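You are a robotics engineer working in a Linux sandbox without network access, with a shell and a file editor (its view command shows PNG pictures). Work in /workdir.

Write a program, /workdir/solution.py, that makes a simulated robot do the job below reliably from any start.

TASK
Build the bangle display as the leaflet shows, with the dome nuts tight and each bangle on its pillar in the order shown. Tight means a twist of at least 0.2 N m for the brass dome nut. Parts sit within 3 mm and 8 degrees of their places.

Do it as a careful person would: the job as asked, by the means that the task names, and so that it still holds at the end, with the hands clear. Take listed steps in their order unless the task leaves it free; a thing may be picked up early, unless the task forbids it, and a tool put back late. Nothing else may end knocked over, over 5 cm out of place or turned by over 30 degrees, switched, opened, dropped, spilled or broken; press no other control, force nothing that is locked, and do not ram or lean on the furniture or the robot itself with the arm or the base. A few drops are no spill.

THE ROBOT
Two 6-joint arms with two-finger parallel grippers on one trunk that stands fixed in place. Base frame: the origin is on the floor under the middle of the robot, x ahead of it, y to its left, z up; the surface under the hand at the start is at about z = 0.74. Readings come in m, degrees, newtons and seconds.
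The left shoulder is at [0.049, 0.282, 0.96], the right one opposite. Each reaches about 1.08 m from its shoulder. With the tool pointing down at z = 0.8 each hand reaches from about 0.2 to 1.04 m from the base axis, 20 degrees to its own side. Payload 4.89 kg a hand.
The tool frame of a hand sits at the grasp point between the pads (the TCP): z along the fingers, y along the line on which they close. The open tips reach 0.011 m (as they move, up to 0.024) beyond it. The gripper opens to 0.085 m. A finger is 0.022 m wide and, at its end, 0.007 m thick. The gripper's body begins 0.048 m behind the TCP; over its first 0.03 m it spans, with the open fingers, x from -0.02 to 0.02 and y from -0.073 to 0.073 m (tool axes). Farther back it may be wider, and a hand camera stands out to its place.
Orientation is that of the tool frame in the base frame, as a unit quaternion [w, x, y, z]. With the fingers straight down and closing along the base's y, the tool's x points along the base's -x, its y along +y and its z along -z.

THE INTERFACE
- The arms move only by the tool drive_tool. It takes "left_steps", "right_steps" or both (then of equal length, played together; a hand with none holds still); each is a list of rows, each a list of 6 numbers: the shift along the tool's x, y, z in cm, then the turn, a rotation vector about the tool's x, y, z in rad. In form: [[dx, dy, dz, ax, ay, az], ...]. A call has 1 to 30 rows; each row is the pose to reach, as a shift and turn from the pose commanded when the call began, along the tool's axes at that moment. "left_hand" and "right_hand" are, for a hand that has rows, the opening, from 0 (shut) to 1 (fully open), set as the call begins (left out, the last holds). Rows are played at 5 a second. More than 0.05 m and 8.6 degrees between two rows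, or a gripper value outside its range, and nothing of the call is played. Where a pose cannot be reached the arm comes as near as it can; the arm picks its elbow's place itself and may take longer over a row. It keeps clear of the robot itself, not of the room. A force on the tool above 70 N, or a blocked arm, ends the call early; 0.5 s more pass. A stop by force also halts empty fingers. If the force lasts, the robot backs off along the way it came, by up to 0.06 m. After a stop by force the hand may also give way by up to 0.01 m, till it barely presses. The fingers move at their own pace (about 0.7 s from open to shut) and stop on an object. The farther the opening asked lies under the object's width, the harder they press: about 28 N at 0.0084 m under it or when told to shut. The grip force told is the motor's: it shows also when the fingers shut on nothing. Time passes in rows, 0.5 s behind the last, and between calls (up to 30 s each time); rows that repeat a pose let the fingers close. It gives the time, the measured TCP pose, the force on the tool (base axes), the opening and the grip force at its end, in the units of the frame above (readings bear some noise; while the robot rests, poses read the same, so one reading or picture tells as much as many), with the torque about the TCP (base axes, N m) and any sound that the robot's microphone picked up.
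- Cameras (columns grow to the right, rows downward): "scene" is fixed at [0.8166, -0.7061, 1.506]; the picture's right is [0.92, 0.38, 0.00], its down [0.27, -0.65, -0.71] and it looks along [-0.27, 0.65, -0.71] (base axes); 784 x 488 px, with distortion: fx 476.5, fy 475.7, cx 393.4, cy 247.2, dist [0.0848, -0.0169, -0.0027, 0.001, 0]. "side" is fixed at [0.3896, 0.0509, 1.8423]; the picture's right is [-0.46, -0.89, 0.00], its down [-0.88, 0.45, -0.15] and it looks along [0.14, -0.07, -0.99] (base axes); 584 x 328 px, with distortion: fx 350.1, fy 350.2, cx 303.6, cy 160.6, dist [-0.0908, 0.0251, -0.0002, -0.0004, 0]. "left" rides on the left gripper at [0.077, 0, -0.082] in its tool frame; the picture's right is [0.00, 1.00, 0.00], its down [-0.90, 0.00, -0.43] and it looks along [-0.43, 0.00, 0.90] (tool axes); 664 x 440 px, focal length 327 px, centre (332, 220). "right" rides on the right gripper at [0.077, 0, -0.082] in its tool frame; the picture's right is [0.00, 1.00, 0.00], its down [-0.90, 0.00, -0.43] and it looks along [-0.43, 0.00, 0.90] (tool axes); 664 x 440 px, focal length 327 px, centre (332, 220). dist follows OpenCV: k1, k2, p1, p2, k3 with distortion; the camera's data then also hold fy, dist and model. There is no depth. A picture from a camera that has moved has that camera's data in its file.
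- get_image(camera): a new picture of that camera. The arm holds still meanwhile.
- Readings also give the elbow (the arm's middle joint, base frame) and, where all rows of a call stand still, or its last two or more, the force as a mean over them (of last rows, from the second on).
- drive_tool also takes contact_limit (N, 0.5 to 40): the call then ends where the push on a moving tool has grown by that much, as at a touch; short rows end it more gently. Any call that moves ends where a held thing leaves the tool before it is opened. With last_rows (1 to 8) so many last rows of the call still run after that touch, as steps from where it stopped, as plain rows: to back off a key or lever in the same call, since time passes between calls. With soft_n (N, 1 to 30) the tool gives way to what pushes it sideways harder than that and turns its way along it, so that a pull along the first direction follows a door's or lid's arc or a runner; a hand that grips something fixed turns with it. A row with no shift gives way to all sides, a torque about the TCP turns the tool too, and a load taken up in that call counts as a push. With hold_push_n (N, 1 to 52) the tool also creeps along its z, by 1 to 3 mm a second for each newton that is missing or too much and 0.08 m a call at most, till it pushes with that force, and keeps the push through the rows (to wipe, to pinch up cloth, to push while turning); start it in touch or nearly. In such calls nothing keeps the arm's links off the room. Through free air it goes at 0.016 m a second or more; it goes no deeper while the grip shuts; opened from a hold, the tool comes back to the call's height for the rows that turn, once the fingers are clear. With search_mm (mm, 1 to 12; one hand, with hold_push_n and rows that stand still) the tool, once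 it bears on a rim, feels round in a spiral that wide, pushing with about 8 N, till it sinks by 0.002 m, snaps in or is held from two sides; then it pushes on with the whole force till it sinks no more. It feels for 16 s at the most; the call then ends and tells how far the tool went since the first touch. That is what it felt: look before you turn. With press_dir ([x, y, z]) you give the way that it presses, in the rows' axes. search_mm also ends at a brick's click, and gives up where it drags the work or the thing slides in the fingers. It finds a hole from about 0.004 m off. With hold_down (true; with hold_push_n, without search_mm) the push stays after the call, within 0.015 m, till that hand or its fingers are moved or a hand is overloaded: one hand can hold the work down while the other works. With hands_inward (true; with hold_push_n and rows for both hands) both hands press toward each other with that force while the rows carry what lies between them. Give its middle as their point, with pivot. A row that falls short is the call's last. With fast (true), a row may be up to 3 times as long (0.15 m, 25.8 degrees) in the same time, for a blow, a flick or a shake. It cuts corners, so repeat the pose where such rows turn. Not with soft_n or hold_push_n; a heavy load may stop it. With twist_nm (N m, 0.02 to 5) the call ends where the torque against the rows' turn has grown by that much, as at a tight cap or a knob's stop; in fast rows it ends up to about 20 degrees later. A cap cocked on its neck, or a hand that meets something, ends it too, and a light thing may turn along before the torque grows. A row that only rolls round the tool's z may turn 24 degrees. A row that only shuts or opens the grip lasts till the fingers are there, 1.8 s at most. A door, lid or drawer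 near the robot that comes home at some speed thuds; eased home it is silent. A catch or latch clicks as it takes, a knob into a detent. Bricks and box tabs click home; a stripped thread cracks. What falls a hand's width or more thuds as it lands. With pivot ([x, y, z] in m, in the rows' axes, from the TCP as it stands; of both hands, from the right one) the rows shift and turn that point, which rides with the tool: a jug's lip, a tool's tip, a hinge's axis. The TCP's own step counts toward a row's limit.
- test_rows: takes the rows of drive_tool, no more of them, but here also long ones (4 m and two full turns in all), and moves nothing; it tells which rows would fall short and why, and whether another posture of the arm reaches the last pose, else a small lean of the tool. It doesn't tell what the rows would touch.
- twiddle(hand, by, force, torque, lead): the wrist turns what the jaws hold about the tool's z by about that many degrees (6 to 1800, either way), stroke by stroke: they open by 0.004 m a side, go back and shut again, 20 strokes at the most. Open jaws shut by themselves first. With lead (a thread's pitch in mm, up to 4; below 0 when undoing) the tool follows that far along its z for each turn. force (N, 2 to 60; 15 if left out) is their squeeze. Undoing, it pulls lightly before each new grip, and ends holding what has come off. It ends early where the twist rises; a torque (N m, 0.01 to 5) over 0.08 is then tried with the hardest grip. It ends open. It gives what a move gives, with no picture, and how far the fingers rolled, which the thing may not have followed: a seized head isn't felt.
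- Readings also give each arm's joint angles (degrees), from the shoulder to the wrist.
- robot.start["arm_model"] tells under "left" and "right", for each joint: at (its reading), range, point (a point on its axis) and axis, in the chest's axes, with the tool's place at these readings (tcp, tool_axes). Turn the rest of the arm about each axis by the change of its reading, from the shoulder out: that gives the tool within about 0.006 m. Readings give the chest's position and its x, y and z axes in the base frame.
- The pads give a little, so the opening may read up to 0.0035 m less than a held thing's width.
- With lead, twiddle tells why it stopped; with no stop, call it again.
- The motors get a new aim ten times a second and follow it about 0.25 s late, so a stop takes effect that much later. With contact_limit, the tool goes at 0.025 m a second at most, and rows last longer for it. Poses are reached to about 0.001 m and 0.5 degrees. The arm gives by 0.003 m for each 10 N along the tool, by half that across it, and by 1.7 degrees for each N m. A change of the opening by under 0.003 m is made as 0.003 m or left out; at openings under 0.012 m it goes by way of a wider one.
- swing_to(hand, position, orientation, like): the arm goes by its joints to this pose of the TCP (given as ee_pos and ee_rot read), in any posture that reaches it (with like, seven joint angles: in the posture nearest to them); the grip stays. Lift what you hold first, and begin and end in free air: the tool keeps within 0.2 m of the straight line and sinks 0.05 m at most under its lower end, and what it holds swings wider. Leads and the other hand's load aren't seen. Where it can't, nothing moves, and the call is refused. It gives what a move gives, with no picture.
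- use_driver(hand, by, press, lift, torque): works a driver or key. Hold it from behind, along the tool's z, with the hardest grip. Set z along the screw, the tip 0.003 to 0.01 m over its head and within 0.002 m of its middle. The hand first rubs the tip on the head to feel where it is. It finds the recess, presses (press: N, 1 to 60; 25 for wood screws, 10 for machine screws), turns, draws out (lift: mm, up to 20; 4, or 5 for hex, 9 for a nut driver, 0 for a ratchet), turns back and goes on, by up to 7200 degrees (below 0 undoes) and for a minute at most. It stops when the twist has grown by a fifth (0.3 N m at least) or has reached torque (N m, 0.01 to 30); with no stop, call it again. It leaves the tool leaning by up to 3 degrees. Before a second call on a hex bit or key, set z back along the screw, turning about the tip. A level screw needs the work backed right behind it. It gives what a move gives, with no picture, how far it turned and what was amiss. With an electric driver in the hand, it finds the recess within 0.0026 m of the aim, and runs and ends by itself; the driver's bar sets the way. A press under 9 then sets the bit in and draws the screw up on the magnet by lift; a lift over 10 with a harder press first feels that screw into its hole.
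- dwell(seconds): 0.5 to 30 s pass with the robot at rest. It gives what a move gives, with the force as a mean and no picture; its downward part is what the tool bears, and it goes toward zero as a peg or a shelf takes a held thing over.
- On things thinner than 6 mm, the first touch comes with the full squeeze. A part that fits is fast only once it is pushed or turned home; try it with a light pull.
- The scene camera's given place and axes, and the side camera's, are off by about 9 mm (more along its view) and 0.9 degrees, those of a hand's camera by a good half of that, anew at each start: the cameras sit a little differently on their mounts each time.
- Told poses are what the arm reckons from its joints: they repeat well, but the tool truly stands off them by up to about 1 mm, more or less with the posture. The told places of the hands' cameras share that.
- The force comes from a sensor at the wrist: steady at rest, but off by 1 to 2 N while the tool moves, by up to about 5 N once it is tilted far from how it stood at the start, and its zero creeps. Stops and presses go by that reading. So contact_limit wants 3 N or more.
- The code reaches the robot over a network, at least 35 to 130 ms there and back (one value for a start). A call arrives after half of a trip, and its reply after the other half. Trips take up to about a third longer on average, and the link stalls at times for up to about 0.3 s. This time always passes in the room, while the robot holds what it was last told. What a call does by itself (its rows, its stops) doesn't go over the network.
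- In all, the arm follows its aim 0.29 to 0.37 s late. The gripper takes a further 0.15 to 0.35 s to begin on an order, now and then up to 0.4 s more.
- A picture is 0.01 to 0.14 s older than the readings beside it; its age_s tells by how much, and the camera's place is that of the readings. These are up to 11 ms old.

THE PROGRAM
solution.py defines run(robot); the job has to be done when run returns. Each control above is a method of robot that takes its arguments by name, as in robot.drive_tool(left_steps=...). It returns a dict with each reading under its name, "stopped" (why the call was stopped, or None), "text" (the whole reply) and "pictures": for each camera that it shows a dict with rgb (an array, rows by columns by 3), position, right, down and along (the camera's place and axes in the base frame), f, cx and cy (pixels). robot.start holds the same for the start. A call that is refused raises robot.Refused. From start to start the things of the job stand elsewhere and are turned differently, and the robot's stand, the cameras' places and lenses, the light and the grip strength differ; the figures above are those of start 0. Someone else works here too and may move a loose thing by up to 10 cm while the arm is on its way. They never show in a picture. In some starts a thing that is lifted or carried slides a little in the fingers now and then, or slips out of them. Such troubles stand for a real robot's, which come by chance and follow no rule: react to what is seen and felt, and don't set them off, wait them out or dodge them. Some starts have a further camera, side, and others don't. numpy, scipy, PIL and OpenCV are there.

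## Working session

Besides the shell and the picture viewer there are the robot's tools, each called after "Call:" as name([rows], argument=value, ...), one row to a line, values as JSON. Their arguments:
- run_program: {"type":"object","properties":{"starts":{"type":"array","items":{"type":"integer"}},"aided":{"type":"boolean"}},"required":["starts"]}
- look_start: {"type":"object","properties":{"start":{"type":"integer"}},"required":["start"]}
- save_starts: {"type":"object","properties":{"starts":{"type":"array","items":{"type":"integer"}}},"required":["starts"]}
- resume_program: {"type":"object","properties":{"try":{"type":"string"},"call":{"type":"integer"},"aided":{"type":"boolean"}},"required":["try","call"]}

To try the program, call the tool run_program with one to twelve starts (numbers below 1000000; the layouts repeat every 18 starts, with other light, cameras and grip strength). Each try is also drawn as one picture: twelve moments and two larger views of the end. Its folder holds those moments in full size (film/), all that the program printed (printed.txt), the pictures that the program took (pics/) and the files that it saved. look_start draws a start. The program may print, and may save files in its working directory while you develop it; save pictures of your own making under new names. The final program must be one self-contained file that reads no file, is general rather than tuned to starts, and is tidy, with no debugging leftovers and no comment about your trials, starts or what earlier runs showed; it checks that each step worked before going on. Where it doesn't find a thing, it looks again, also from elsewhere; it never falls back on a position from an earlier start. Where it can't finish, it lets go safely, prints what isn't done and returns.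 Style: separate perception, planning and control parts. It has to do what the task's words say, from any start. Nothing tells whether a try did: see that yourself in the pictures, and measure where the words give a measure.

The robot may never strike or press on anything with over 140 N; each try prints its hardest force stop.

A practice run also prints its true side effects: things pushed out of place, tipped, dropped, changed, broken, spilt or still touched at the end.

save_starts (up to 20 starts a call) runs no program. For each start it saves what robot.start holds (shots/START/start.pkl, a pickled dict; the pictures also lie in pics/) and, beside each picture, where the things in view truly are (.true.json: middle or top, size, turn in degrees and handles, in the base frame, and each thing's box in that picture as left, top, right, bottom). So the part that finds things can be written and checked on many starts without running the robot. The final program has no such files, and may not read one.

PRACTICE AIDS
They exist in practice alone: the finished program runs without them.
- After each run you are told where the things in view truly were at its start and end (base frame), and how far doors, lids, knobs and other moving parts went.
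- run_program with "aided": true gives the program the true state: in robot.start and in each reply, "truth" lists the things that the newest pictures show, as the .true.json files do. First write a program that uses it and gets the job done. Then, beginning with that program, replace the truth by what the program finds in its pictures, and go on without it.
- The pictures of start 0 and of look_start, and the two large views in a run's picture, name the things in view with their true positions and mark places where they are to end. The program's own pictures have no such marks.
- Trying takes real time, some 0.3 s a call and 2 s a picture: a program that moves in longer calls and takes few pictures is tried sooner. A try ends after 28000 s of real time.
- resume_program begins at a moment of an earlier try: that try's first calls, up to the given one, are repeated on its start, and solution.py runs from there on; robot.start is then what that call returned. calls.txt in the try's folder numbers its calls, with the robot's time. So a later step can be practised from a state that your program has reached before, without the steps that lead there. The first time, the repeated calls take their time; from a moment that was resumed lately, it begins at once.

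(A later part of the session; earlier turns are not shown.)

View /workdir/v/a.png

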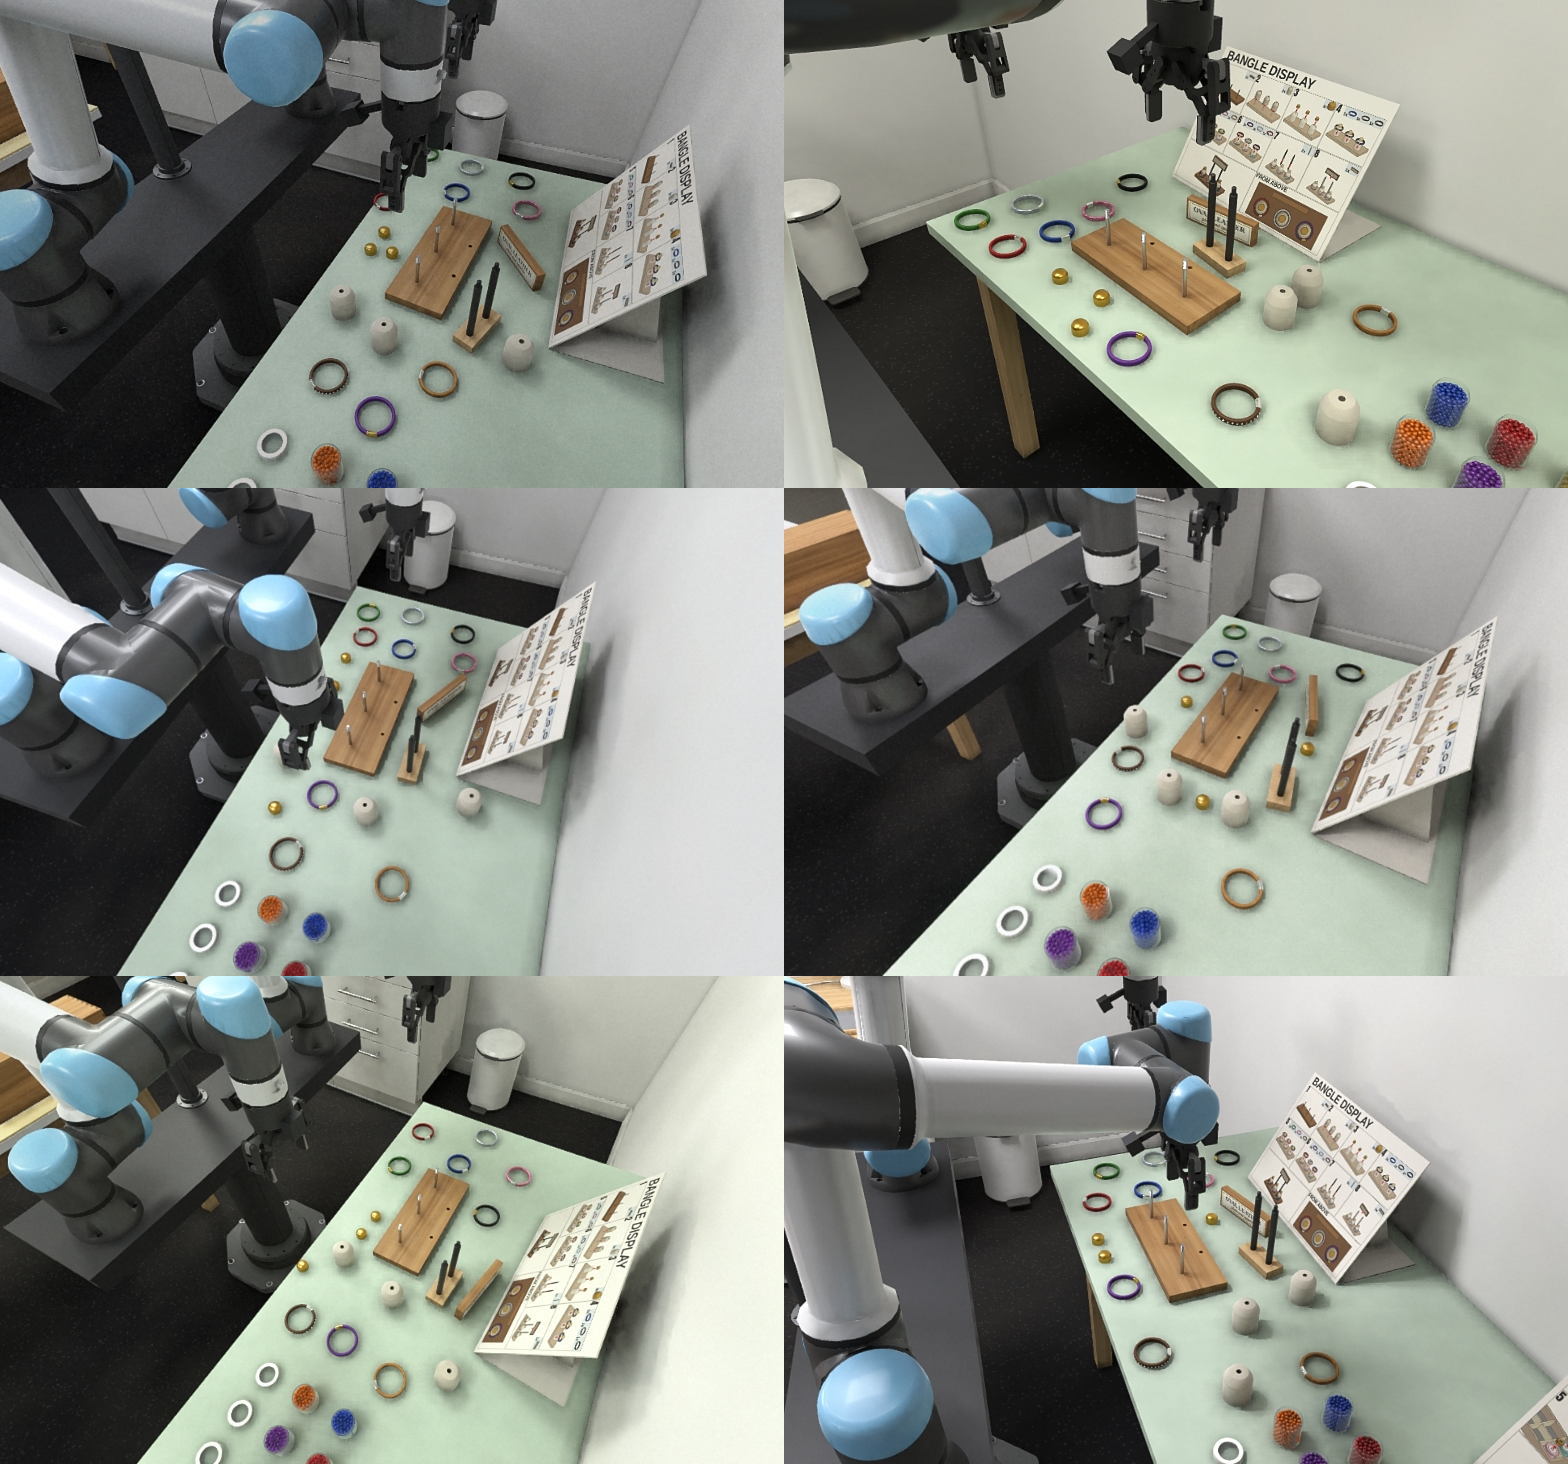

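View /workdir/v/b.png

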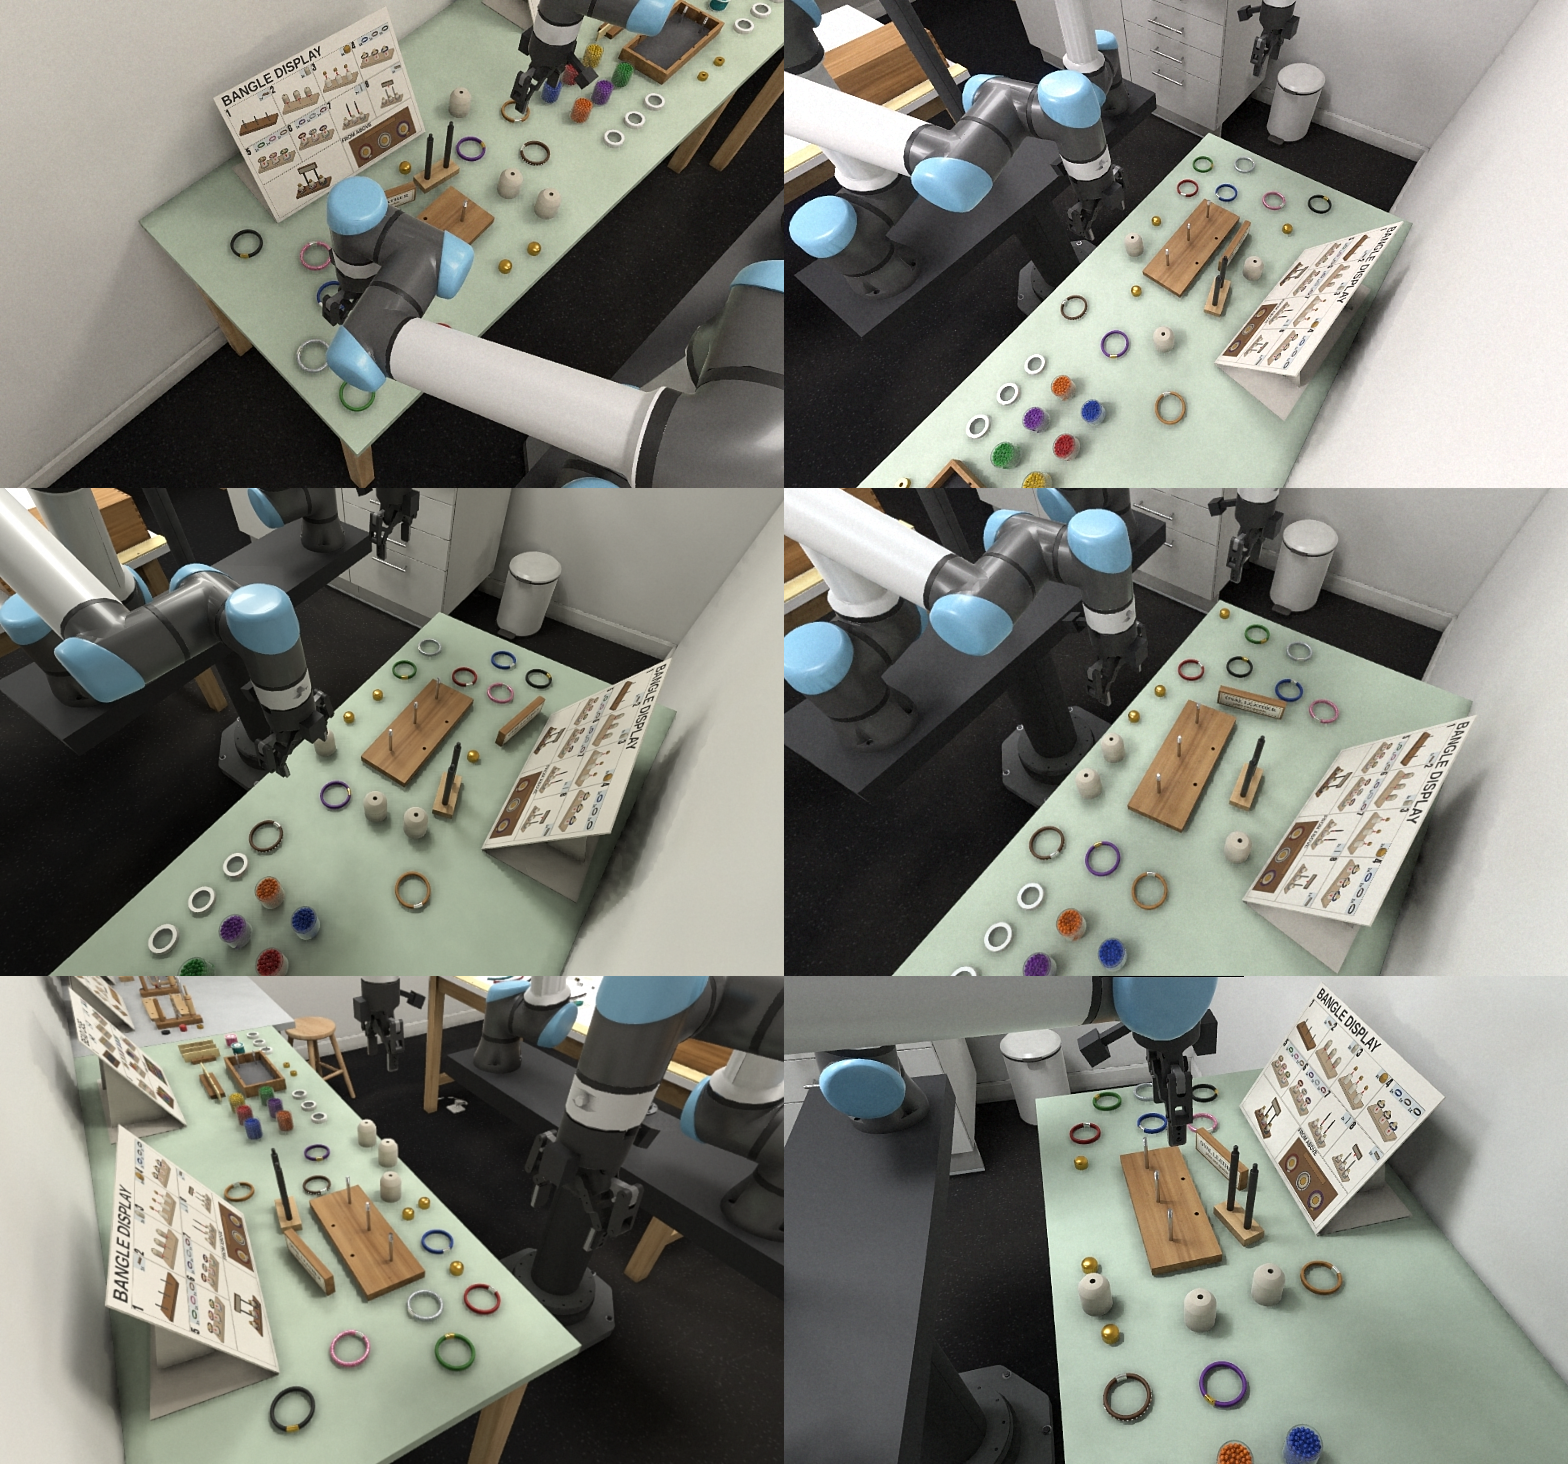

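View /workdir/v/c.png

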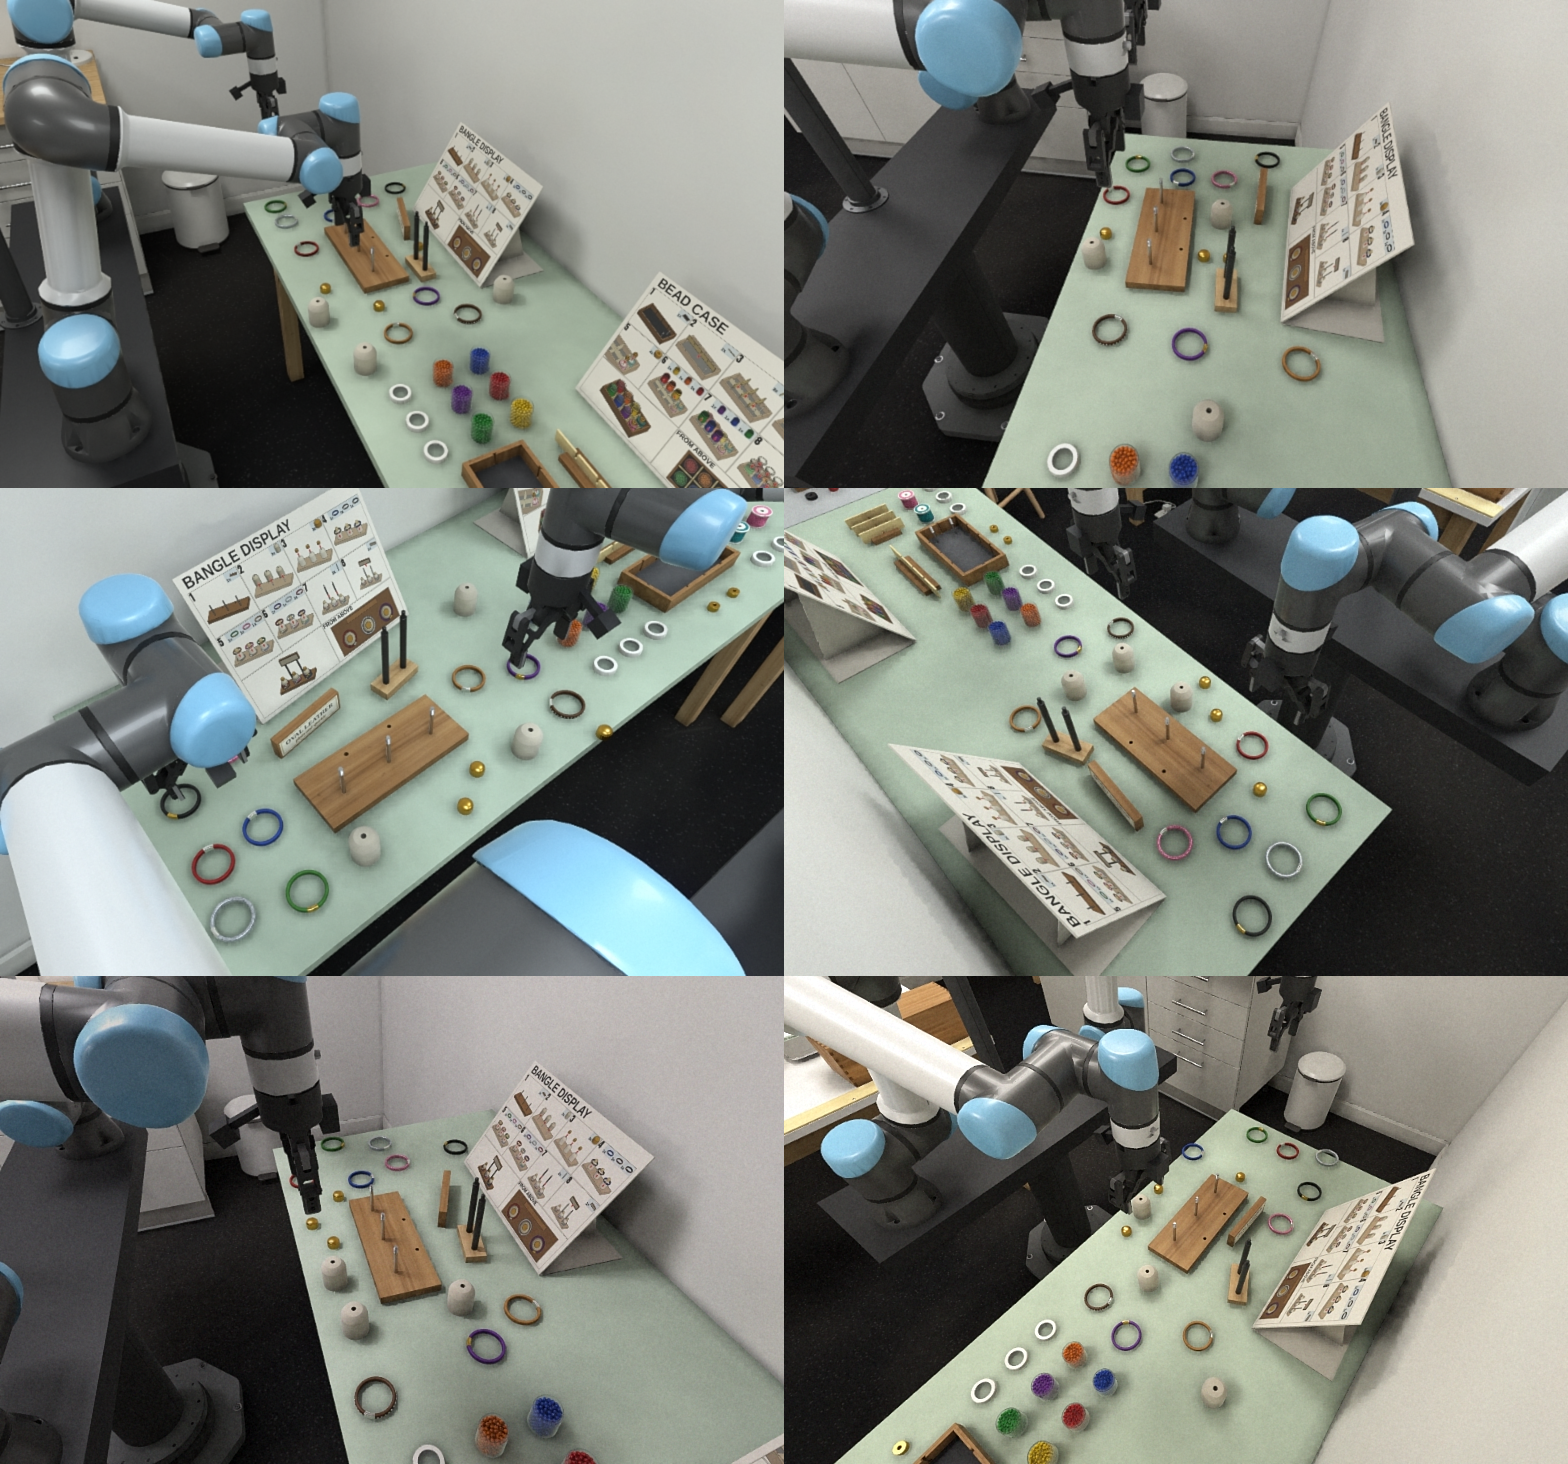

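```bash
cd /workdir; cat > dev/truthall.py <<'E'
import json,glob,pickle,numpy as np
for s in range(18):
    T={}
    for f in glob.glob(f'shots/{s}/pics/*.true.json'):
        for t in json.load(open(f))['things']:
            T[(t['name'],tuple(t['centre']))]=t
    st=pickle.load(open(f'shots/{s}/start.pkl','rb'))
    print(s, 'L',st['left_ee_pos'],'R',st['right_ee_pos'],'chest',st['chest position'], list(st['pictures']))
    o=[]
    for (n,c),t in sorted(T.items()):
        nm=n.replace(' display bangle','').replace('cream velvet ','').replace('black sign ','').replace('oak display ','').split()[0]
        o.append(f"{nm}({c[0]:.2f},{c[1]:.2f}"+(f",{t['yaw']:.0f}" if nm in('base','header','post') else '')+(f",z{t['foot_top_z'][0]}" if nm=='base' else '')+")")
    print('   ',' '.join(o))
E
python3 dev/truthall.py
```

```text
0 L [0.555, 0.2442, 1.0824] R [0.6086, -0.1719, 1.0754] chest [0.0, -0.0, 0.9602] ['scene', 'right', 'left', 'side']
    black(0.72,0.37) post(0.73,-0.16,-108) post(0.75,-0.11,-108) blue(0.58,0.26) brown(0.53,-0.34) pillar(0.48,-0.19) pillar(0.59,-0.23) pillar(0.83,-0.17) green(0.44,0.40) header(0.78,0.07,131) base(0.62,0.02,-93,z0.74) pink(0.76,0.26) purple(0.64,-0.37) red(0.43,0.16) silver(0.58,0.38) tan(0.71,-0.27)
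1 L [0.5072, 0.3207, 1.0309] R [0.5499, -0.1079, 1.0886] chest [-0.0, 0.0002, 0.9598] ['scene', 'right', 'left', 'side']
    black(0.80,0.29) post(0.73,-0.06,-97) post(0.73,-0.00,-97) blue(0.56,0.24) brown(0.50,-0.28) pillar(0.57,-0.39) pillar(0.68,-0.21) pillar(0.76,-0.20) green(0.46,0.39) header(0.81,0.04,97) base(0.61,0.02,-90,z0.74) pink(0.67,0.25) purple(0.46,-0.10) red(0.47,0.26) silver(0.58,0.37) tan(0.79,-0.31)
2 L [0.5948, 0.1828, 0.9859] R [0.6223, -0.3387, 1.0182] chest [-0.0, 0.0002, 0.9601] ['scene', 'right', 'left', 'side']
    black(0.76,0.26) post(0.75,-0.15,-86) post(0.75,-0.21,-86) blue(0.62,0.15) brown(0.57,-0.47) pillar(0.47,-0.27) pillar(0.70,-0.34) pillar(0.90,-0.24) green(0.47,0.25) header(0.77,0.01,-118) base(0.62,-0.09,-89,z0.74) pink(0.79,0.16) purple(0.59,-0.33) red(0.50,0.16) silver(0.60,0.28) tan(0.80,-0.45)
3 L [0.5484, 0.1151, 1.032] R [0.5993, -0.3014, 1.01] chest [-0.0001, 0.0001, 0.96] ['scene', 'right', 'left', 'side']
    black(0.90,0.23) post(0.88,-0.18,-78) post(0.89,-0.23,-78) blue(0.60,0.14) brown(0.57,-0.28) pillar(0.54,-0.20) pillar(0.70,-0.32) pillar(0.83,-0.31) green(0.57,0.27) header(0.86,0.04,107) base(0.71,-0.08,-90,z0.74) pink(0.76,0.15) purple(0.61,-0.42) red(0.55,0.04) silver(0.68,0.26) tan(0.90,-0.44)
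4 L [0.5565, 0.2295, 1.091] R [0.5124, -0.2273, 1.0619] chest [0.0, 0.0001, 0.9601] ['scene', 'right', 'left', 'side']
    black(0.85,0.07) post(0.84,-0.20,-95) post(0.84,-0.14,-95) blue(0.71,0.20) brown(0.59,-0.40) pillar(0.59,-0.22) pillar(0.75,-0.26) pillar(0.93,-0.35) green(0.56,0.11) header(0.91,-0.15,79) base(0.71,-0.02,-90,z0.74) pink(0.88,0.24) purple(0.70,-0.39) red(0.56,0.27) silver(0.74,0.34) tan(0.83,-0.41)
5 L [0.6266, 0.3557, 1.0723] R [0.5351, -0.1664, 1.0409] chest [-0.0, 0.0, 0.9598] ['scene', 'right', 'left', 'side']
    black(0.85,0.33) post(0.74,-0.05,-79) post(0.76,-0.10,-79) blue(0.60,0.26) brown(0.46,-0.24) pillar(0.56,-0.38) pillar(0.64,-0.23) pillar(0.78,-0.20) green(0.53,0.37) header(0.78,0.08,-73) base(0.59,0.03,-89,z0.74) pink(0.74,0.26) purple(0.45,-0.06) red(0.47,0.24) silver(0.66,0.39) tan(0.72,-0.37)
6 L [0.5168, 0.4082, 0.9939] R [0.5924, -0.114, 1.0237] chest [-0.0002, -0.0001, 0.9598] ['scene', 'right', 'left', 'side']
    black(0.88,0.42) post(0.72,-0.03,-98) post(0.73,0.03,-98) blue(0.66,0.37) brown(0.61,-0.21) pillar(0.49,-0.11) pillar(0.59,-0.09) pillar(0.82,-0.19) green(0.48,0.47) header(0.75,0.15,-111) base(0.61,0.15,-87,z0.74) pink(0.76,0.33) purple(0.72,-0.12) red(0.44,0.28) silver(0.59,0.48) tan(0.72,-0.28)
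7 L [0.5717, 0.5225, 1.0663] R [0.5513, -0.1005, 1.0564] chest [0.0001, 0.0, 0.9601] ['scene', 'right', 'left', 'side']
    black(0.85,0.46) post(0.76,0.05,-74) post(0.78,-0.00,-74) blue(0.60,0.34) brown(0.48,-0.22) pillar(0.49,0.02) pillar(0.73,-0.16) pillar(0.80,0.14) green(0.47,0.41) header(0.73,0.17,-86) base(0.62,0.12,-89,z0.74) pink(0.73,0.40) purple(0.63,-0.23) red(0.49,0.29) silver(0.58,0.48) tan(0.83,-0.27)
8 L [0.5325, 0.1755, 1.0513] R [0.7218, -0.3472, 0.9865] chest [0.0, -0.0001, 0.9604] ['scene', 'right', 'left', 'side']
    black(0.92,0.30) post(0.91,-0.12,-72) post(0.92,-0.17,-72) blue(0.81,0.32) brown(0.66,-0.45) pillar(0.61,-0.21) pillar(0.81,-0.27) pillar(0.90,-0.25) green(0.61,0.12) header(0.95,0.12,80) base(0.76,-0.03,-90,z0.74) pink(0.86,0.20) purple(0.71,-0.29) red(0.76,0.19) silver(0.62,0.24) tan(0.97,-0.36)
9 L [0.5787, 0.223, 1.0151] R [0.533, -0.1737, 0.9974] chest [-0.0, 0.0001, 0.9599] ['scene', 'right', 'left', 'side']
    black(0.62,0.20) post(0.79,-0.08,-81) post(0.80,-0.14,-81) blue(0.76,0.19) brown(0.51,-0.43) pillar(0.50,-0.19) pillar(0.51,-0.29) pillar(0.84,-0.24) green(0.60,0.33) header(0.70,0.09,-166) base(0.65,-0.12,-83,z0.74) pink(0.86,0.18) purple(0.63,-0.40) red(0.52,0.12) silver(0.73,0.33) tan(0.74,-0.40)
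10 L [0.6373, 0.4032, 1.0369] R [0.5956, -0.1783, 1.0232] chest [-0.0, -0.0001, 0.96] ['scene', 'right', 'left', 'side']
    black(1.02,0.32) post(0.88,-0.13,-100) post(0.88,-0.08,-100) blue(0.63,0.12) brown(0.78,-0.18) pillar(0.58,-0.19) pillar(0.59,-0.30) pillar(0.64,-0.06) green(0.75,0.36) header(0.89,0.06,-81) base(0.76,0.04,-91,z0.74) pink(0.90,0.27) purple(0.73,-0.31) red(0.64,0.29) silver(0.74,0.25) tan(0.95,-0.25)
11 L [0.6544, 0.4268, 1.0167] R [0.5509, -0.0987, 1.0724] chest [0.0, 0.0002, 0.9601] ['scene', 'right', 'left', 'side']
    black(0.74,0.42) post(0.69,0.01,-72) post(0.70,-0.04,-72) blue(0.60,0.33) brown(0.44,-0.30) pillar(0.42,-0.13) pillar(0.57,-0.19) pillar(0.69,-0.17) green(0.51,0.44) header(0.71,0.15,-71) base(0.58,0.06,-89,z0.74) pink(0.71,0.30) purple(0.58,-0.31) red(0.45,0.33) silver(0.61,0.46) tan(0.79,-0.16)
12 L [0.592, 0.3199, 1.0205] R [0.5938, -0.2762, 1.0099] chest [0.0002, 0.0001, 0.9599] ['scene', 'right', 'left', 'side']
    black(0.96,0.28) post(0.84,-0.17,-90) post(0.84,-0.12,-90) blue(0.73,0.20) brown(0.86,-0.36) pillar(0.53,-0.23) pillar(0.57,-0.42) pillar(0.98,-0.34) green(0.58,0.33) header(0.89,0.07,-107) base(0.73,-0.03,-90,z0.74) pink(0.85,0.24) purple(0.80,-0.26) red(0.59,0.07) silver(0.58,0.23) tan(0.68,-0.35)
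13 L [0.4987, 0.2556, 1.0761] R [0.5404, -0.1477, 1.0852] chest [0.0, 0.0001, 0.9599] ['scene', 'right', 'left', 'side']
    black(0.82,0.37) post(0.74,-0.08,-88) post(0.74,-0.13,-88) blue(0.60,0.26) brown(0.52,-0.23) pillar(0.45,-0.06) pillar(0.71,0.10) pillar(0.73,-0.39) green(0.47,0.30) header(0.81,0.19,-93) base(0.59,0.03,-88,z0.74) pink(0.71,0.27) purple(0.68,-0.24) red(0.44,0.16) silver(0.59,0.36) tan(0.89,-0.25)
14 L [0.6632, 0.3023, 0.9831] R [0.531, -0.1789, 1.0161] chest [-0.0, -0.0002, 0.9602] ['scene', 'right', 'left', 'side']
    black(0.82,0.35) post(0.80,-0.09,-78) post(0.81,-0.15,-78) blue(0.68,0.26) brown(0.54,-0.34) pillar(0.52,-0.20) pillar(0.54,0.15) pillar(0.87,-0.38) green(0.54,0.27) header(0.81,0.09,-79) base(0.66,0.02,-90,z0.74) pink(0.87,0.23) purple(0.66,-0.35) red(0.68,0.36) silver(0.58,0.38) tan(0.71,-0.24)
15 L [0.5346, 0.1688, 1.0067] R [0.561, -0.2239, 1.0284] chest [-0.0001, -0.0, 0.9599] ['scene', 'right', 'left', 'side']
    black(0.75,0.34) post(0.76,-0.13,-68) post(0.78,-0.18,-68) blue(0.66,0.22) brown(0.46,-0.35) pillar(0.51,-0.07) pillar(0.53,-0.25) pillar(0.67,-0.27) green(0.50,0.31) header(0.78,0.01,-94) base(0.63,-0.02,-88,z0.74) pink(0.76,0.15) purple(0.60,-0.39) red(0.48,0.11) silver(0.63,0.32) tan(0.80,-0.28)
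16 L [0.5807, 0.2522, 0.9841] R [0.522, -0.2945, 1.075] chest [-0.0, -0.0, 0.9599] ['scene', 'right', 'left', 'side']
    black(0.99,0.18) post(0.86,-0.21,-104) post(0.87,-0.16,-104) blue(0.70,0.12) brown(0.56,-0.46) pillar(0.56,-0.19) pillar(0.56,-0.32) pillar(0.77,-0.33) green(0.66,0.31) header(0.86,-0.04,63) base(0.70,-0.13,-93,z0.74) pink(0.81,0.16) purple(0.78,-0.43) red(0.55,0.17) silver(0.79,0.27) tan(0.88,-0.38)
17 L [0.6038, 0.4235, 1.0743] R [0.6386, -0.1575, 1.0441] chest [-0.0002, 0.0001, 0.96] ['scene', 'right', 'left', 'side']
    black(0.83,0.32) post(0.83,-0.03,-62) post(0.85,-0.08,-62) blue(0.47,0.24) brown(0.59,-0.29) pillar(0.50,-0.03) pillar(0.66,-0.19) pillar(0.93,-0.30) green(0.59,0.43) header(0.76,0.11,90) base(0.65,0.04,-87,z0.74) pink(0.83,0.17) purple(0.71,-0.32) red(0.70,0.43) silver(0.81,0.48) tan(0.84,-0.22)
```

```bash
cd /workdir; cat > dev/lib0.py <<'E'
import numpy as np, cv2, pickle
from scipy.spatial.transform import Rotation as Rot
def quat2R(q): return Rot.from_quat([q[1],q[2],q[3],q[0]]).as_matrix()
DOWN=np.array([[-1,0,0],[0,1,0],[0,0,-1.]])
def Rz(d): return Rot.from_euler('z',d,degrees=True).as_matrix()
def Ry(d): return Rot.from_euler('y',d,degrees=True).as_matrix()
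def Rx(d): return Rot.from_euler('x',d,degrees=True).as_matrix()
class Arm:
    def __init__(s,robot,side):
        s.r=robot; s.side=side; s.last=robot.start; s.sync()
    def sync(s):
        s.p=np.array(s.last[s.side+'_ee_pos'],float); s.R=quat2R(s.last[s.side+'_ee_rot'])
    def rows(s,p,R,step=0.04,rstep=8):
        d=s.R.T@(np.array(p)-s.p); rv=Rot.from_matrix(s.R.T@R).as_rotvec()
        n=max(1,int(np.ceil(np.linalg.norm(d)/step)),int(np.ceil(np.degrees(np.linalg.norm(rv))/rstep)))
        return n,d,rv
    def go(s,p,R=None,step=0.04,hand=None,hold=0,**kw):
        R=s.R if R is None else R
        while True:
            n,d,rv=s.rows(p,R,step)
            m=min(n,30-hold)
            rows=[list(np.r_[d*100*(i+1)/n,rv*(i+1)/n]) for i in range(m)]
            if m==n: rows+= [rows[-1]]*hold
            a={s.side+'_steps':rows}
            if hand is not None: a[s.side+'_hand']=hand
            s.last=s.r.drive_tool(**a,**kw)
            if s.last['stopped']:
                s.sync(); return s.last
            s.p=s.p+s.R@d*m/n; s.R=s.R@Rot.from_rotvec(rv*m/n).as_matrix()
            if m==n: return s.last
    def pic(s,cam=None):
        cam=cam or s.side
        s.last=s.r.get_image(camera=cam); return s.last['pictures'][cam]
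    def campose(s,c,R):
        return np.array(c)-R@np.array([0.077,0,-0.082]),R
E
cat > solution.py <<'E'
import sys; sys.path.insert(0,'/workdir/dev')
from lib0 import *
def run(robot):
    L=Arm(robot,'left'); R=Arm(robot,'right')
    print([t['name'] for t in robot.start.get('truth',[])])
    r=R.go([0.5,-0.4,1.08],DOWN); print(r['text']); print(r.keys(), r['pictures'].keys())
    for c in ([0.78,0.08,1.12],[0.80,0.0,1.03],[0.80,0.15,1.03],[0.86,0.0,1.10],[0.86,0.15,1.10]):
        pass
    T=Ry(-15)@DOWN
    for c in ([0.68,0.08,1.13],[0.76,0.0,1.12],[0.76,0.15,1.12]):
        r=L.go(*L.campose(c,T)); print(r['stopped'], r['left_ee_pos'])
        L.pic()
    print(L.last['text'])
E
```

```text
(no output)
```

Call:
run_program(starts=[0], aided=true)

```text
start 0: the program ran to its end; ended at 9 s after 7 calls; force stops 0; side effects: none; picture: runs/002_start0/film.png
truly, at the start (base frame, m): oak display base middle [0.62, 0.019, 0.789], turned -93.0 degrees; cream velvet pillar middle [0.485, -0.192, 0.771], turned -142.0 degrees; cream velvet pillar middle [0.592, -0.232, 0.771], turned -173.0 degrees; cream velvet pillar middle [0.826, -0.171, 0.771], turned -76.0 degrees; black display bangle middle [0.718, 0.373, 0.745], turned -136.0 degrees; tan display bangle middle [0.71, -0.265, 0.745], turned -170.0 degrees; red display bangle middle [0.426, 0.157, 0.745], turned -115.0 degrees; brown studded display bangle middle [0.529, -0.335, 0.745], turned -123.0 degrees; pink glitter display bangle middle [0.755, 0.26, 0.745], turned -108.0 degrees; silver glitter display bangle middle [0.578, 0.382, 0.745], turned 6.0 degrees; blue display bangle middle [0.576, 0.261, 0.745], turned -149.0 degrees; green display bangle middle [0.444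, 0.397, 0.745], turned 158.0 degrees; purple display bangle middle [0.636, -0.37, 0.745], turned -75.0 degrees; black sign post middle [0.752, -0.109, 0.827], turned -108.0 degrees; black sign post middle [0.735, -0.16, 0.827], turned -108.0 degrees; header sign middle [0.777, 0.073, 0.765], turned 131.0 degrees
truly, at the end (base frame, m): oak display base middle [0.62, 0.019, 0.789], turned -93.0 degrees; cream velvet pillar middle [0.485, -0.192, 0.771], turned -142.0 degrees; cream velvet pillar middle [0.592, -0.232, 0.771], turned -173.0 degrees; cream velvet pillar middle [0.826, -0.171, 0.771], turned -76.0 degrees; black display bangle middle [0.718, 0.373, 0.745], turned -136.0 degrees; tan display bangle middle [0.71, -0.265, 0.745], turned -170.0 degrees; red display bangle middle [0.426, 0.157, 0.745], turned -115.0 degrees; brown studded display bangle middle [0.529, -0.335, 0.745], turned -123.0 degrees; pink glitter display bangle middle [0.755, 0.26, 0.745], turned -108.0 degrees; silver glitter display bangle middle [0.578, 0.382, 0.745], turned 6.0 degrees; blue display bangle middle [0.576, 0.261, 0.745], turned -149.0 degrees; green display bangle middle [0.444, 0.397, 0.745], turned 158.0 degrees; purple display bangle middle [0.636, -0.37, 0.745], turned -75.0 degrees; black sign post middle [0.752, -0.109, 0.827], turned -108.0 degrees; black sign post middle [0.735, -0.16, 0.827], turned -108.0 degrees; header sign middle [0.777, 0.073, 0.765], turned 131.0 degrees
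['oak display base', 'cream velvet pillar', 'cream velvet pillar', 'cream velvet pillar', 'black display bangle', 'tan display bangle', 'red display bangle', 'brown studded display bangle', 'pink glitter display bangle', 'silver glitter display bangle', 'blue display bangle', 'green display bangle', 'purple display bangle', 'black sign post', 'black sign post', 'header sign']
time: 2.1
left_ee_pos: [0.555, 0.2443, 1.0825]
left_ee_rot: [0.001, 0.0, 1.0, 0.0]
left_ft_force: [0.3, -0.2, 0.0]
left_ft_torque: [0.04, 0.04, 0.01]
left_opening: 0.0852
left_grip_force: 0.1
left_joint angles: [4.8, 2.7, 0.0, 96.1, 98.9, 90.0, 4.8]
left_elbow: [0.0791, 0.4111, 1.385]
right_ee_pos: [0.4995, -0.3999, 1.0798]
right_ee_rot: [0.001, 0.0, 1.0, 0.001]
right_ft_force: [0.3, 0.3, 0.0]
right_ft_torque: [-0.03, 0.05, -0.02]
right_opening: 0.0852
right_grip_force: 0.0
right_joint angles: [-15.2, -9.4, 0.0, 107.8, 98.5, 89.9, -15.2]
right_elbow: [-0.005, -0.3952, 1.3789]
right joints allow a turn about the tool's z of: [190.0, -160.0]
chest position: [0.0, -0.0, 0.9602]
chest axes: [[1.0, -0.0001, 0.0], [0.0001, 1.0, 0.0], [0.0, 0.0, 1.0]]
dict_keys(['stopped', 'text', 'time', 'left_ee_pos', 'left_ee_rot', 'left_ft_force', 'left_ft_torque', 'left_opening', 'left_grip_force', 'left_joint angles', 'left_elbow', 'right_ee_pos', 'right_ee_rot', 'right_ft_force', 'right_ft_torque', 'right_opening', 'right_grip_force', 'right_joint angles', 'right_elbow', "right joints allow a turn about the tool's z of", 'chest position', 'chest axes', 'truth', 'pictures']) dict_keys([])
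None [0.775, 0.0811, 1.0709]
None [0.8553, 0.0012, 1.0598]
None [0.8557, 0.1502, 1.061]
taken
```

```bash
cd /workdir; ls -R runs/002_start0 | head -60; cat runs/002_start0/calls.txt | cut -c1-200
```

```text
runs/002_start0:
calls.txt
film
film.png
pics
printed.txt
solution.py

runs/002_start0/film:
00_0s.png
01_0s.png
02_0s.png
03_5s.png
04_5s.png
05_5s.png
06_5s.png
07_5s.png
08_5s.png
09_9s.png
10_9s.png
11_9s.png

runs/002_start0/pics:
000_left.json
000_left.png
000_right.json
000_right.png
000_scene.json
000_scene.png
000_side.json
000_side.png
004_left.json
004_left.png
006_left.json
006_left.png
008_left.json
008_left.png
1 2.1 s drive_tool
2 5.1 s drive_tool
3 5.2 s get_image
4 6.7 s drive_tool
5 6.8 s get_image
6 9.1 s drive_tool
7 9.2 s get_image
```

```bash
cd /workdir; python3 -c "
import cv2
ims=[cv2.resize(cv2.rotate(cv2.imread(f'runs/002_start0/pics/00{k}_left.png'),cv2.ROTATE_180),None,fx=2,fy=2,interpolation=cv2.INTER_CUBIC) for k in (4,6,8)]
for k,i in enumerate(ims): cv2.imwrite(f'v/l{k}.png',i)
"
```

```text
(no output)
```

View /workdir/v/l0.png

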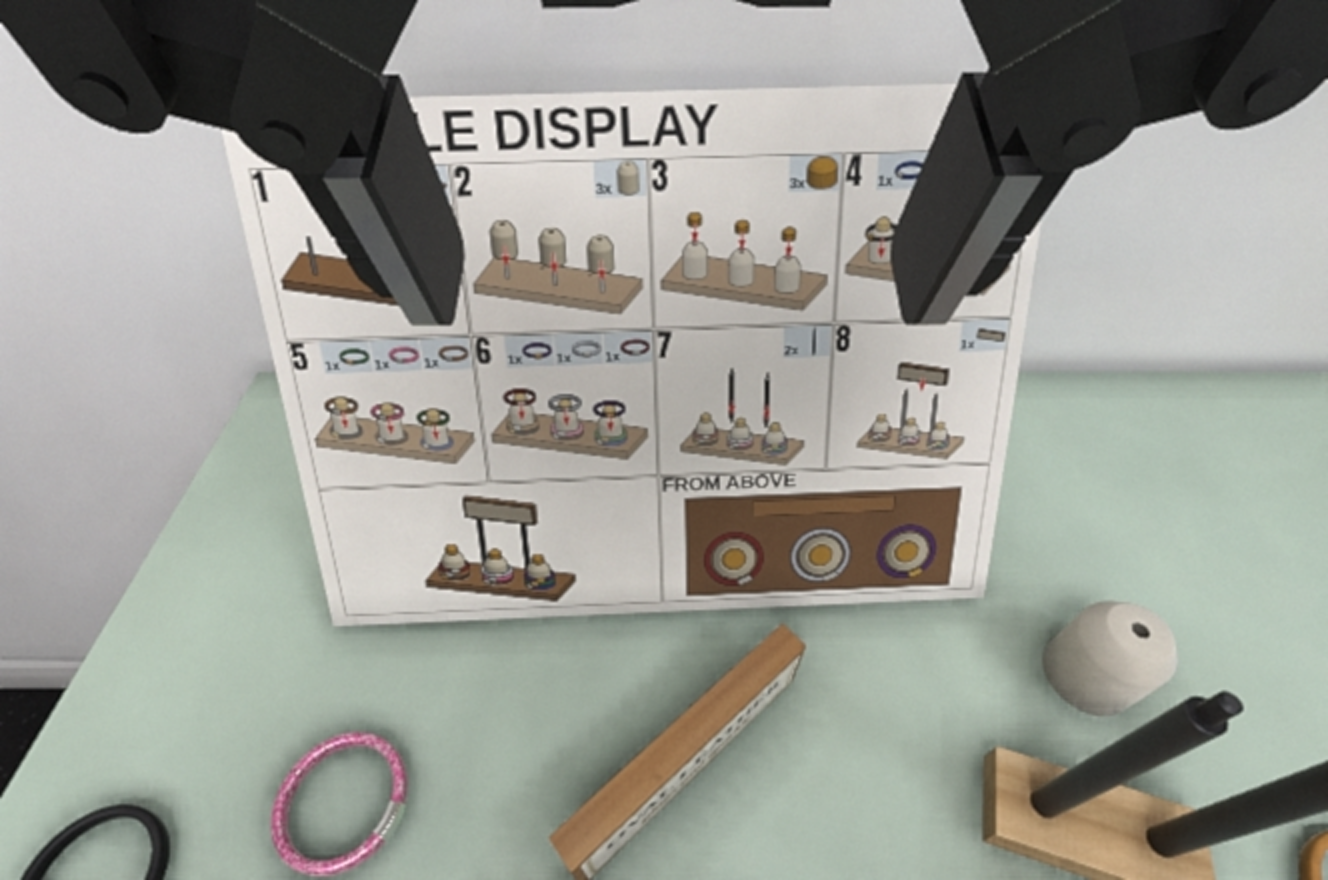

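View /workdir/v/l1.png

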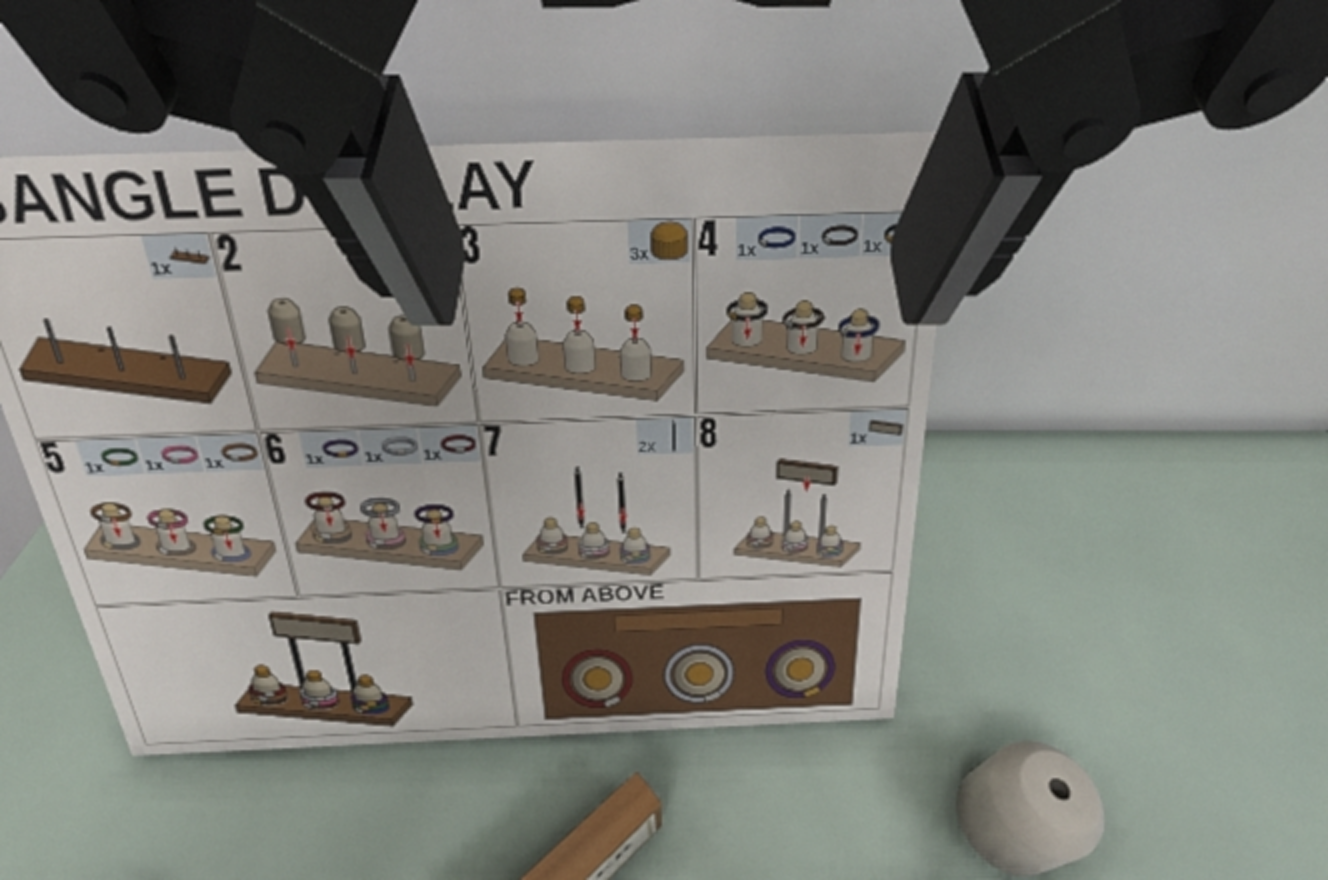

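```bash
cd /workdir; cat > dev/geo.py <<'E'
import json, numpy as np, cv2
def load(f):
    c=json.load(open(f.replace('.png','.json'))); c={k:(np.array(v) if isinstance(v,list) else v) for k,v in c.items()}
    c['rgb']=cv2.imread(f)[:,:,::-1].copy(); return c
def ray(c,u,v):
    d=c['right']*(u-c['cx'])/c['f']+c['down']*(v-c['cy'])/c['f']+c['along']; return d/np.linalg.norm(d)
def tri(obs):
    A=np.zeros((3,3)); b=np.zeros(3)
    for c,u,v in obs:
        d=ray(c,u,v); M=np.eye(3)-np.outer(d,d); A+=M; b+=M@c['position']
    return np.linalg.solve(A,b)
def onz(c,u,v,z):
    d=ray(c,u,v); return c['position']+d*(z-c['position'][2])/d[2]
def proj(c,P):
    P=np.asarray(P,float)-c['position']; z=P@c['along']
    return np.stack([c['cx']+c['f']*(P@c['right'])/z, c['cy']+c['f']*(P@c['down'])/z],-1)
E
python3 -c "
import sys; sys.path.insert(0,'dev')
from geo import *
a=load('runs/002_start0/pics/004_left.png'); b=load('runs/002_start0/pics/006_left.png')
f=lambda u,v:(664-u/2,440-v/2)
for p,q in [((334,626),(132,755)),((985,597),(893,717)),((653,328),(481,423)),((843,155),(695,218)),((715,104),(533,160))]:
    print(tri([(a,*f(*p)),(b,*f(*q))]).round(3))
"
```

```text
[0.861 0.293 0.737]
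[ 0.881 -0.127  0.74 ]
[0.965 0.089 0.893]
[ 1.016 -0.011  0.968]
[1.024 0.057 0.99 ]
```

```bash
cd /workdir; cat > solution.py <<'E'
import sys; sys.path.insert(0,'/workdir/dev')
from lib0 import *
def run(robot):
    L=Arm(robot,'left'); R=Arm(robot,'right')
    R.go([0.5,-0.45,1.08],DOWN)
    T=Ry(-25)@DOWN
    n=np.array([-0.85,-0.04,0.53])
    L.go(*L.campose([0.68,0.08,1.13],T))
    for q in ([1.0,-0.05,0.945],[1.0,0.08,0.945],[0.985,0.23,0.94],[0.945,0.24,0.87],[0.95,0.14,0.87],[0.955,-0.02,0.87],[0.915,-0.02,0.81],[0.905,0.18,0.81]):
        c=np.array(q)+n*0.15
        r=L.go(*L.campose(c,T)); print(r['stopped'], r['left_ee_pos'])
        L.pic()
E
```

```text
(no output)
```

Call:
run_program(starts=[0])

```text
start 0: the program ran to its end; ended at 21 s after 18 calls; force stops 0; side effects: none; picture: runs/003_start0/film.png
truly, at the start (base frame, m): oak display base middle [0.62, 0.019, 0.789], turned -93.0 degrees; cream velvet pillar middle [0.485, -0.192, 0.771], turned -142.0 degrees; cream velvet pillar middle [0.592, -0.232, 0.771], turned -173.0 degrees; cream velvet pillar middle [0.826, -0.171, 0.771], turned -76.0 degrees; black display bangle middle [0.718, 0.373, 0.745], turned -136.0 degrees; tan display bangle middle [0.71, -0.265, 0.745], turned -170.0 degrees; red display bangle middle [0.426, 0.157, 0.745], turned -115.0 degrees; brown studded display bangle middle [0.529, -0.335, 0.745], turned -123.0 degrees; pink glitter display bangle middle [0.755, 0.26, 0.745], turned -108.0 degrees; silver glitter display bangle middle [0.578, 0.382, 0.745], turned 6.0 degrees; blue display bangle middle [0.576, 0.261, 0.745], turned -149.0 degrees; green display bangle middle [0.444, 0.397, 0.745], turned 158.0 degrees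; purple display bangle middle [0.636, -0.37, 0.745], turned -75.0 degrees; black sign post middle [0.752, -0.109, 0.827], turned -108.0 degrees; black sign post middle [0.735, -0.16, 0.827], turned -108.0 degrees; header sign middle [0.777, 0.073, 0.765], turned 131.0 degrees
truly, at the end (base frame, m): oak display base middle [0.62, 0.019, 0.789], turned -93.0 degrees; cream velvet pillar middle [0.485, -0.192, 0.771], turned -142.0 degrees; cream velvet pillar middle [0.592, -0.232, 0.771], turned -173.0 degrees; cream velvet pillar middle [0.826, -0.171, 0.771], turned -76.0 degrees; black display bangle middle [0.718, 0.373, 0.745], turned -136.0 degrees; tan display bangle middle [0.71, -0.265, 0.745], turned -170.0 degrees; red display bangle middle [0.426, 0.157, 0.745], turned -115.0 degrees; brown studded display bangle middle [0.529, -0.335, 0.745], turned -123.0 degrees; pink glitter display bangle middle [0.755, 0.26, 0.745], turned -108.0 degrees; silver glitter display bangle middle [0.578, 0.382, 0.745], turned 6.0 degrees; blue display bangle middle [0.576, 0.261, 0.745], turned -149.0 degrees; green display bangle middle [0.444, 0.397, 0.745], turned 158.0 degrees; purple display bangle middle [0.636, -0.37, 0.745], turned -75.0 degrees; black sign post middle [0.752, -0.109, 0.827], turned -108.0 degrees; black sign post middle [0.735, -0.16, 0.827], turned -108.0 degrees; header sign middle [0.777, 0.073, 0.765], turned 131.0 degrees
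None [0.9313, -0.023, 1.0068]
None [0.9319, 0.106, 1.007]
None [0.9163, 0.2564, 1.001]
None [0.8764, 0.2657, 0.932]
None [0.8816, 0.1677, 0.932]
None [0.886, 0.0074, 0.9319]
None [0.8471, 0.007, 0.8717]
None [0.8373, 0.2068, 0.8711]
```

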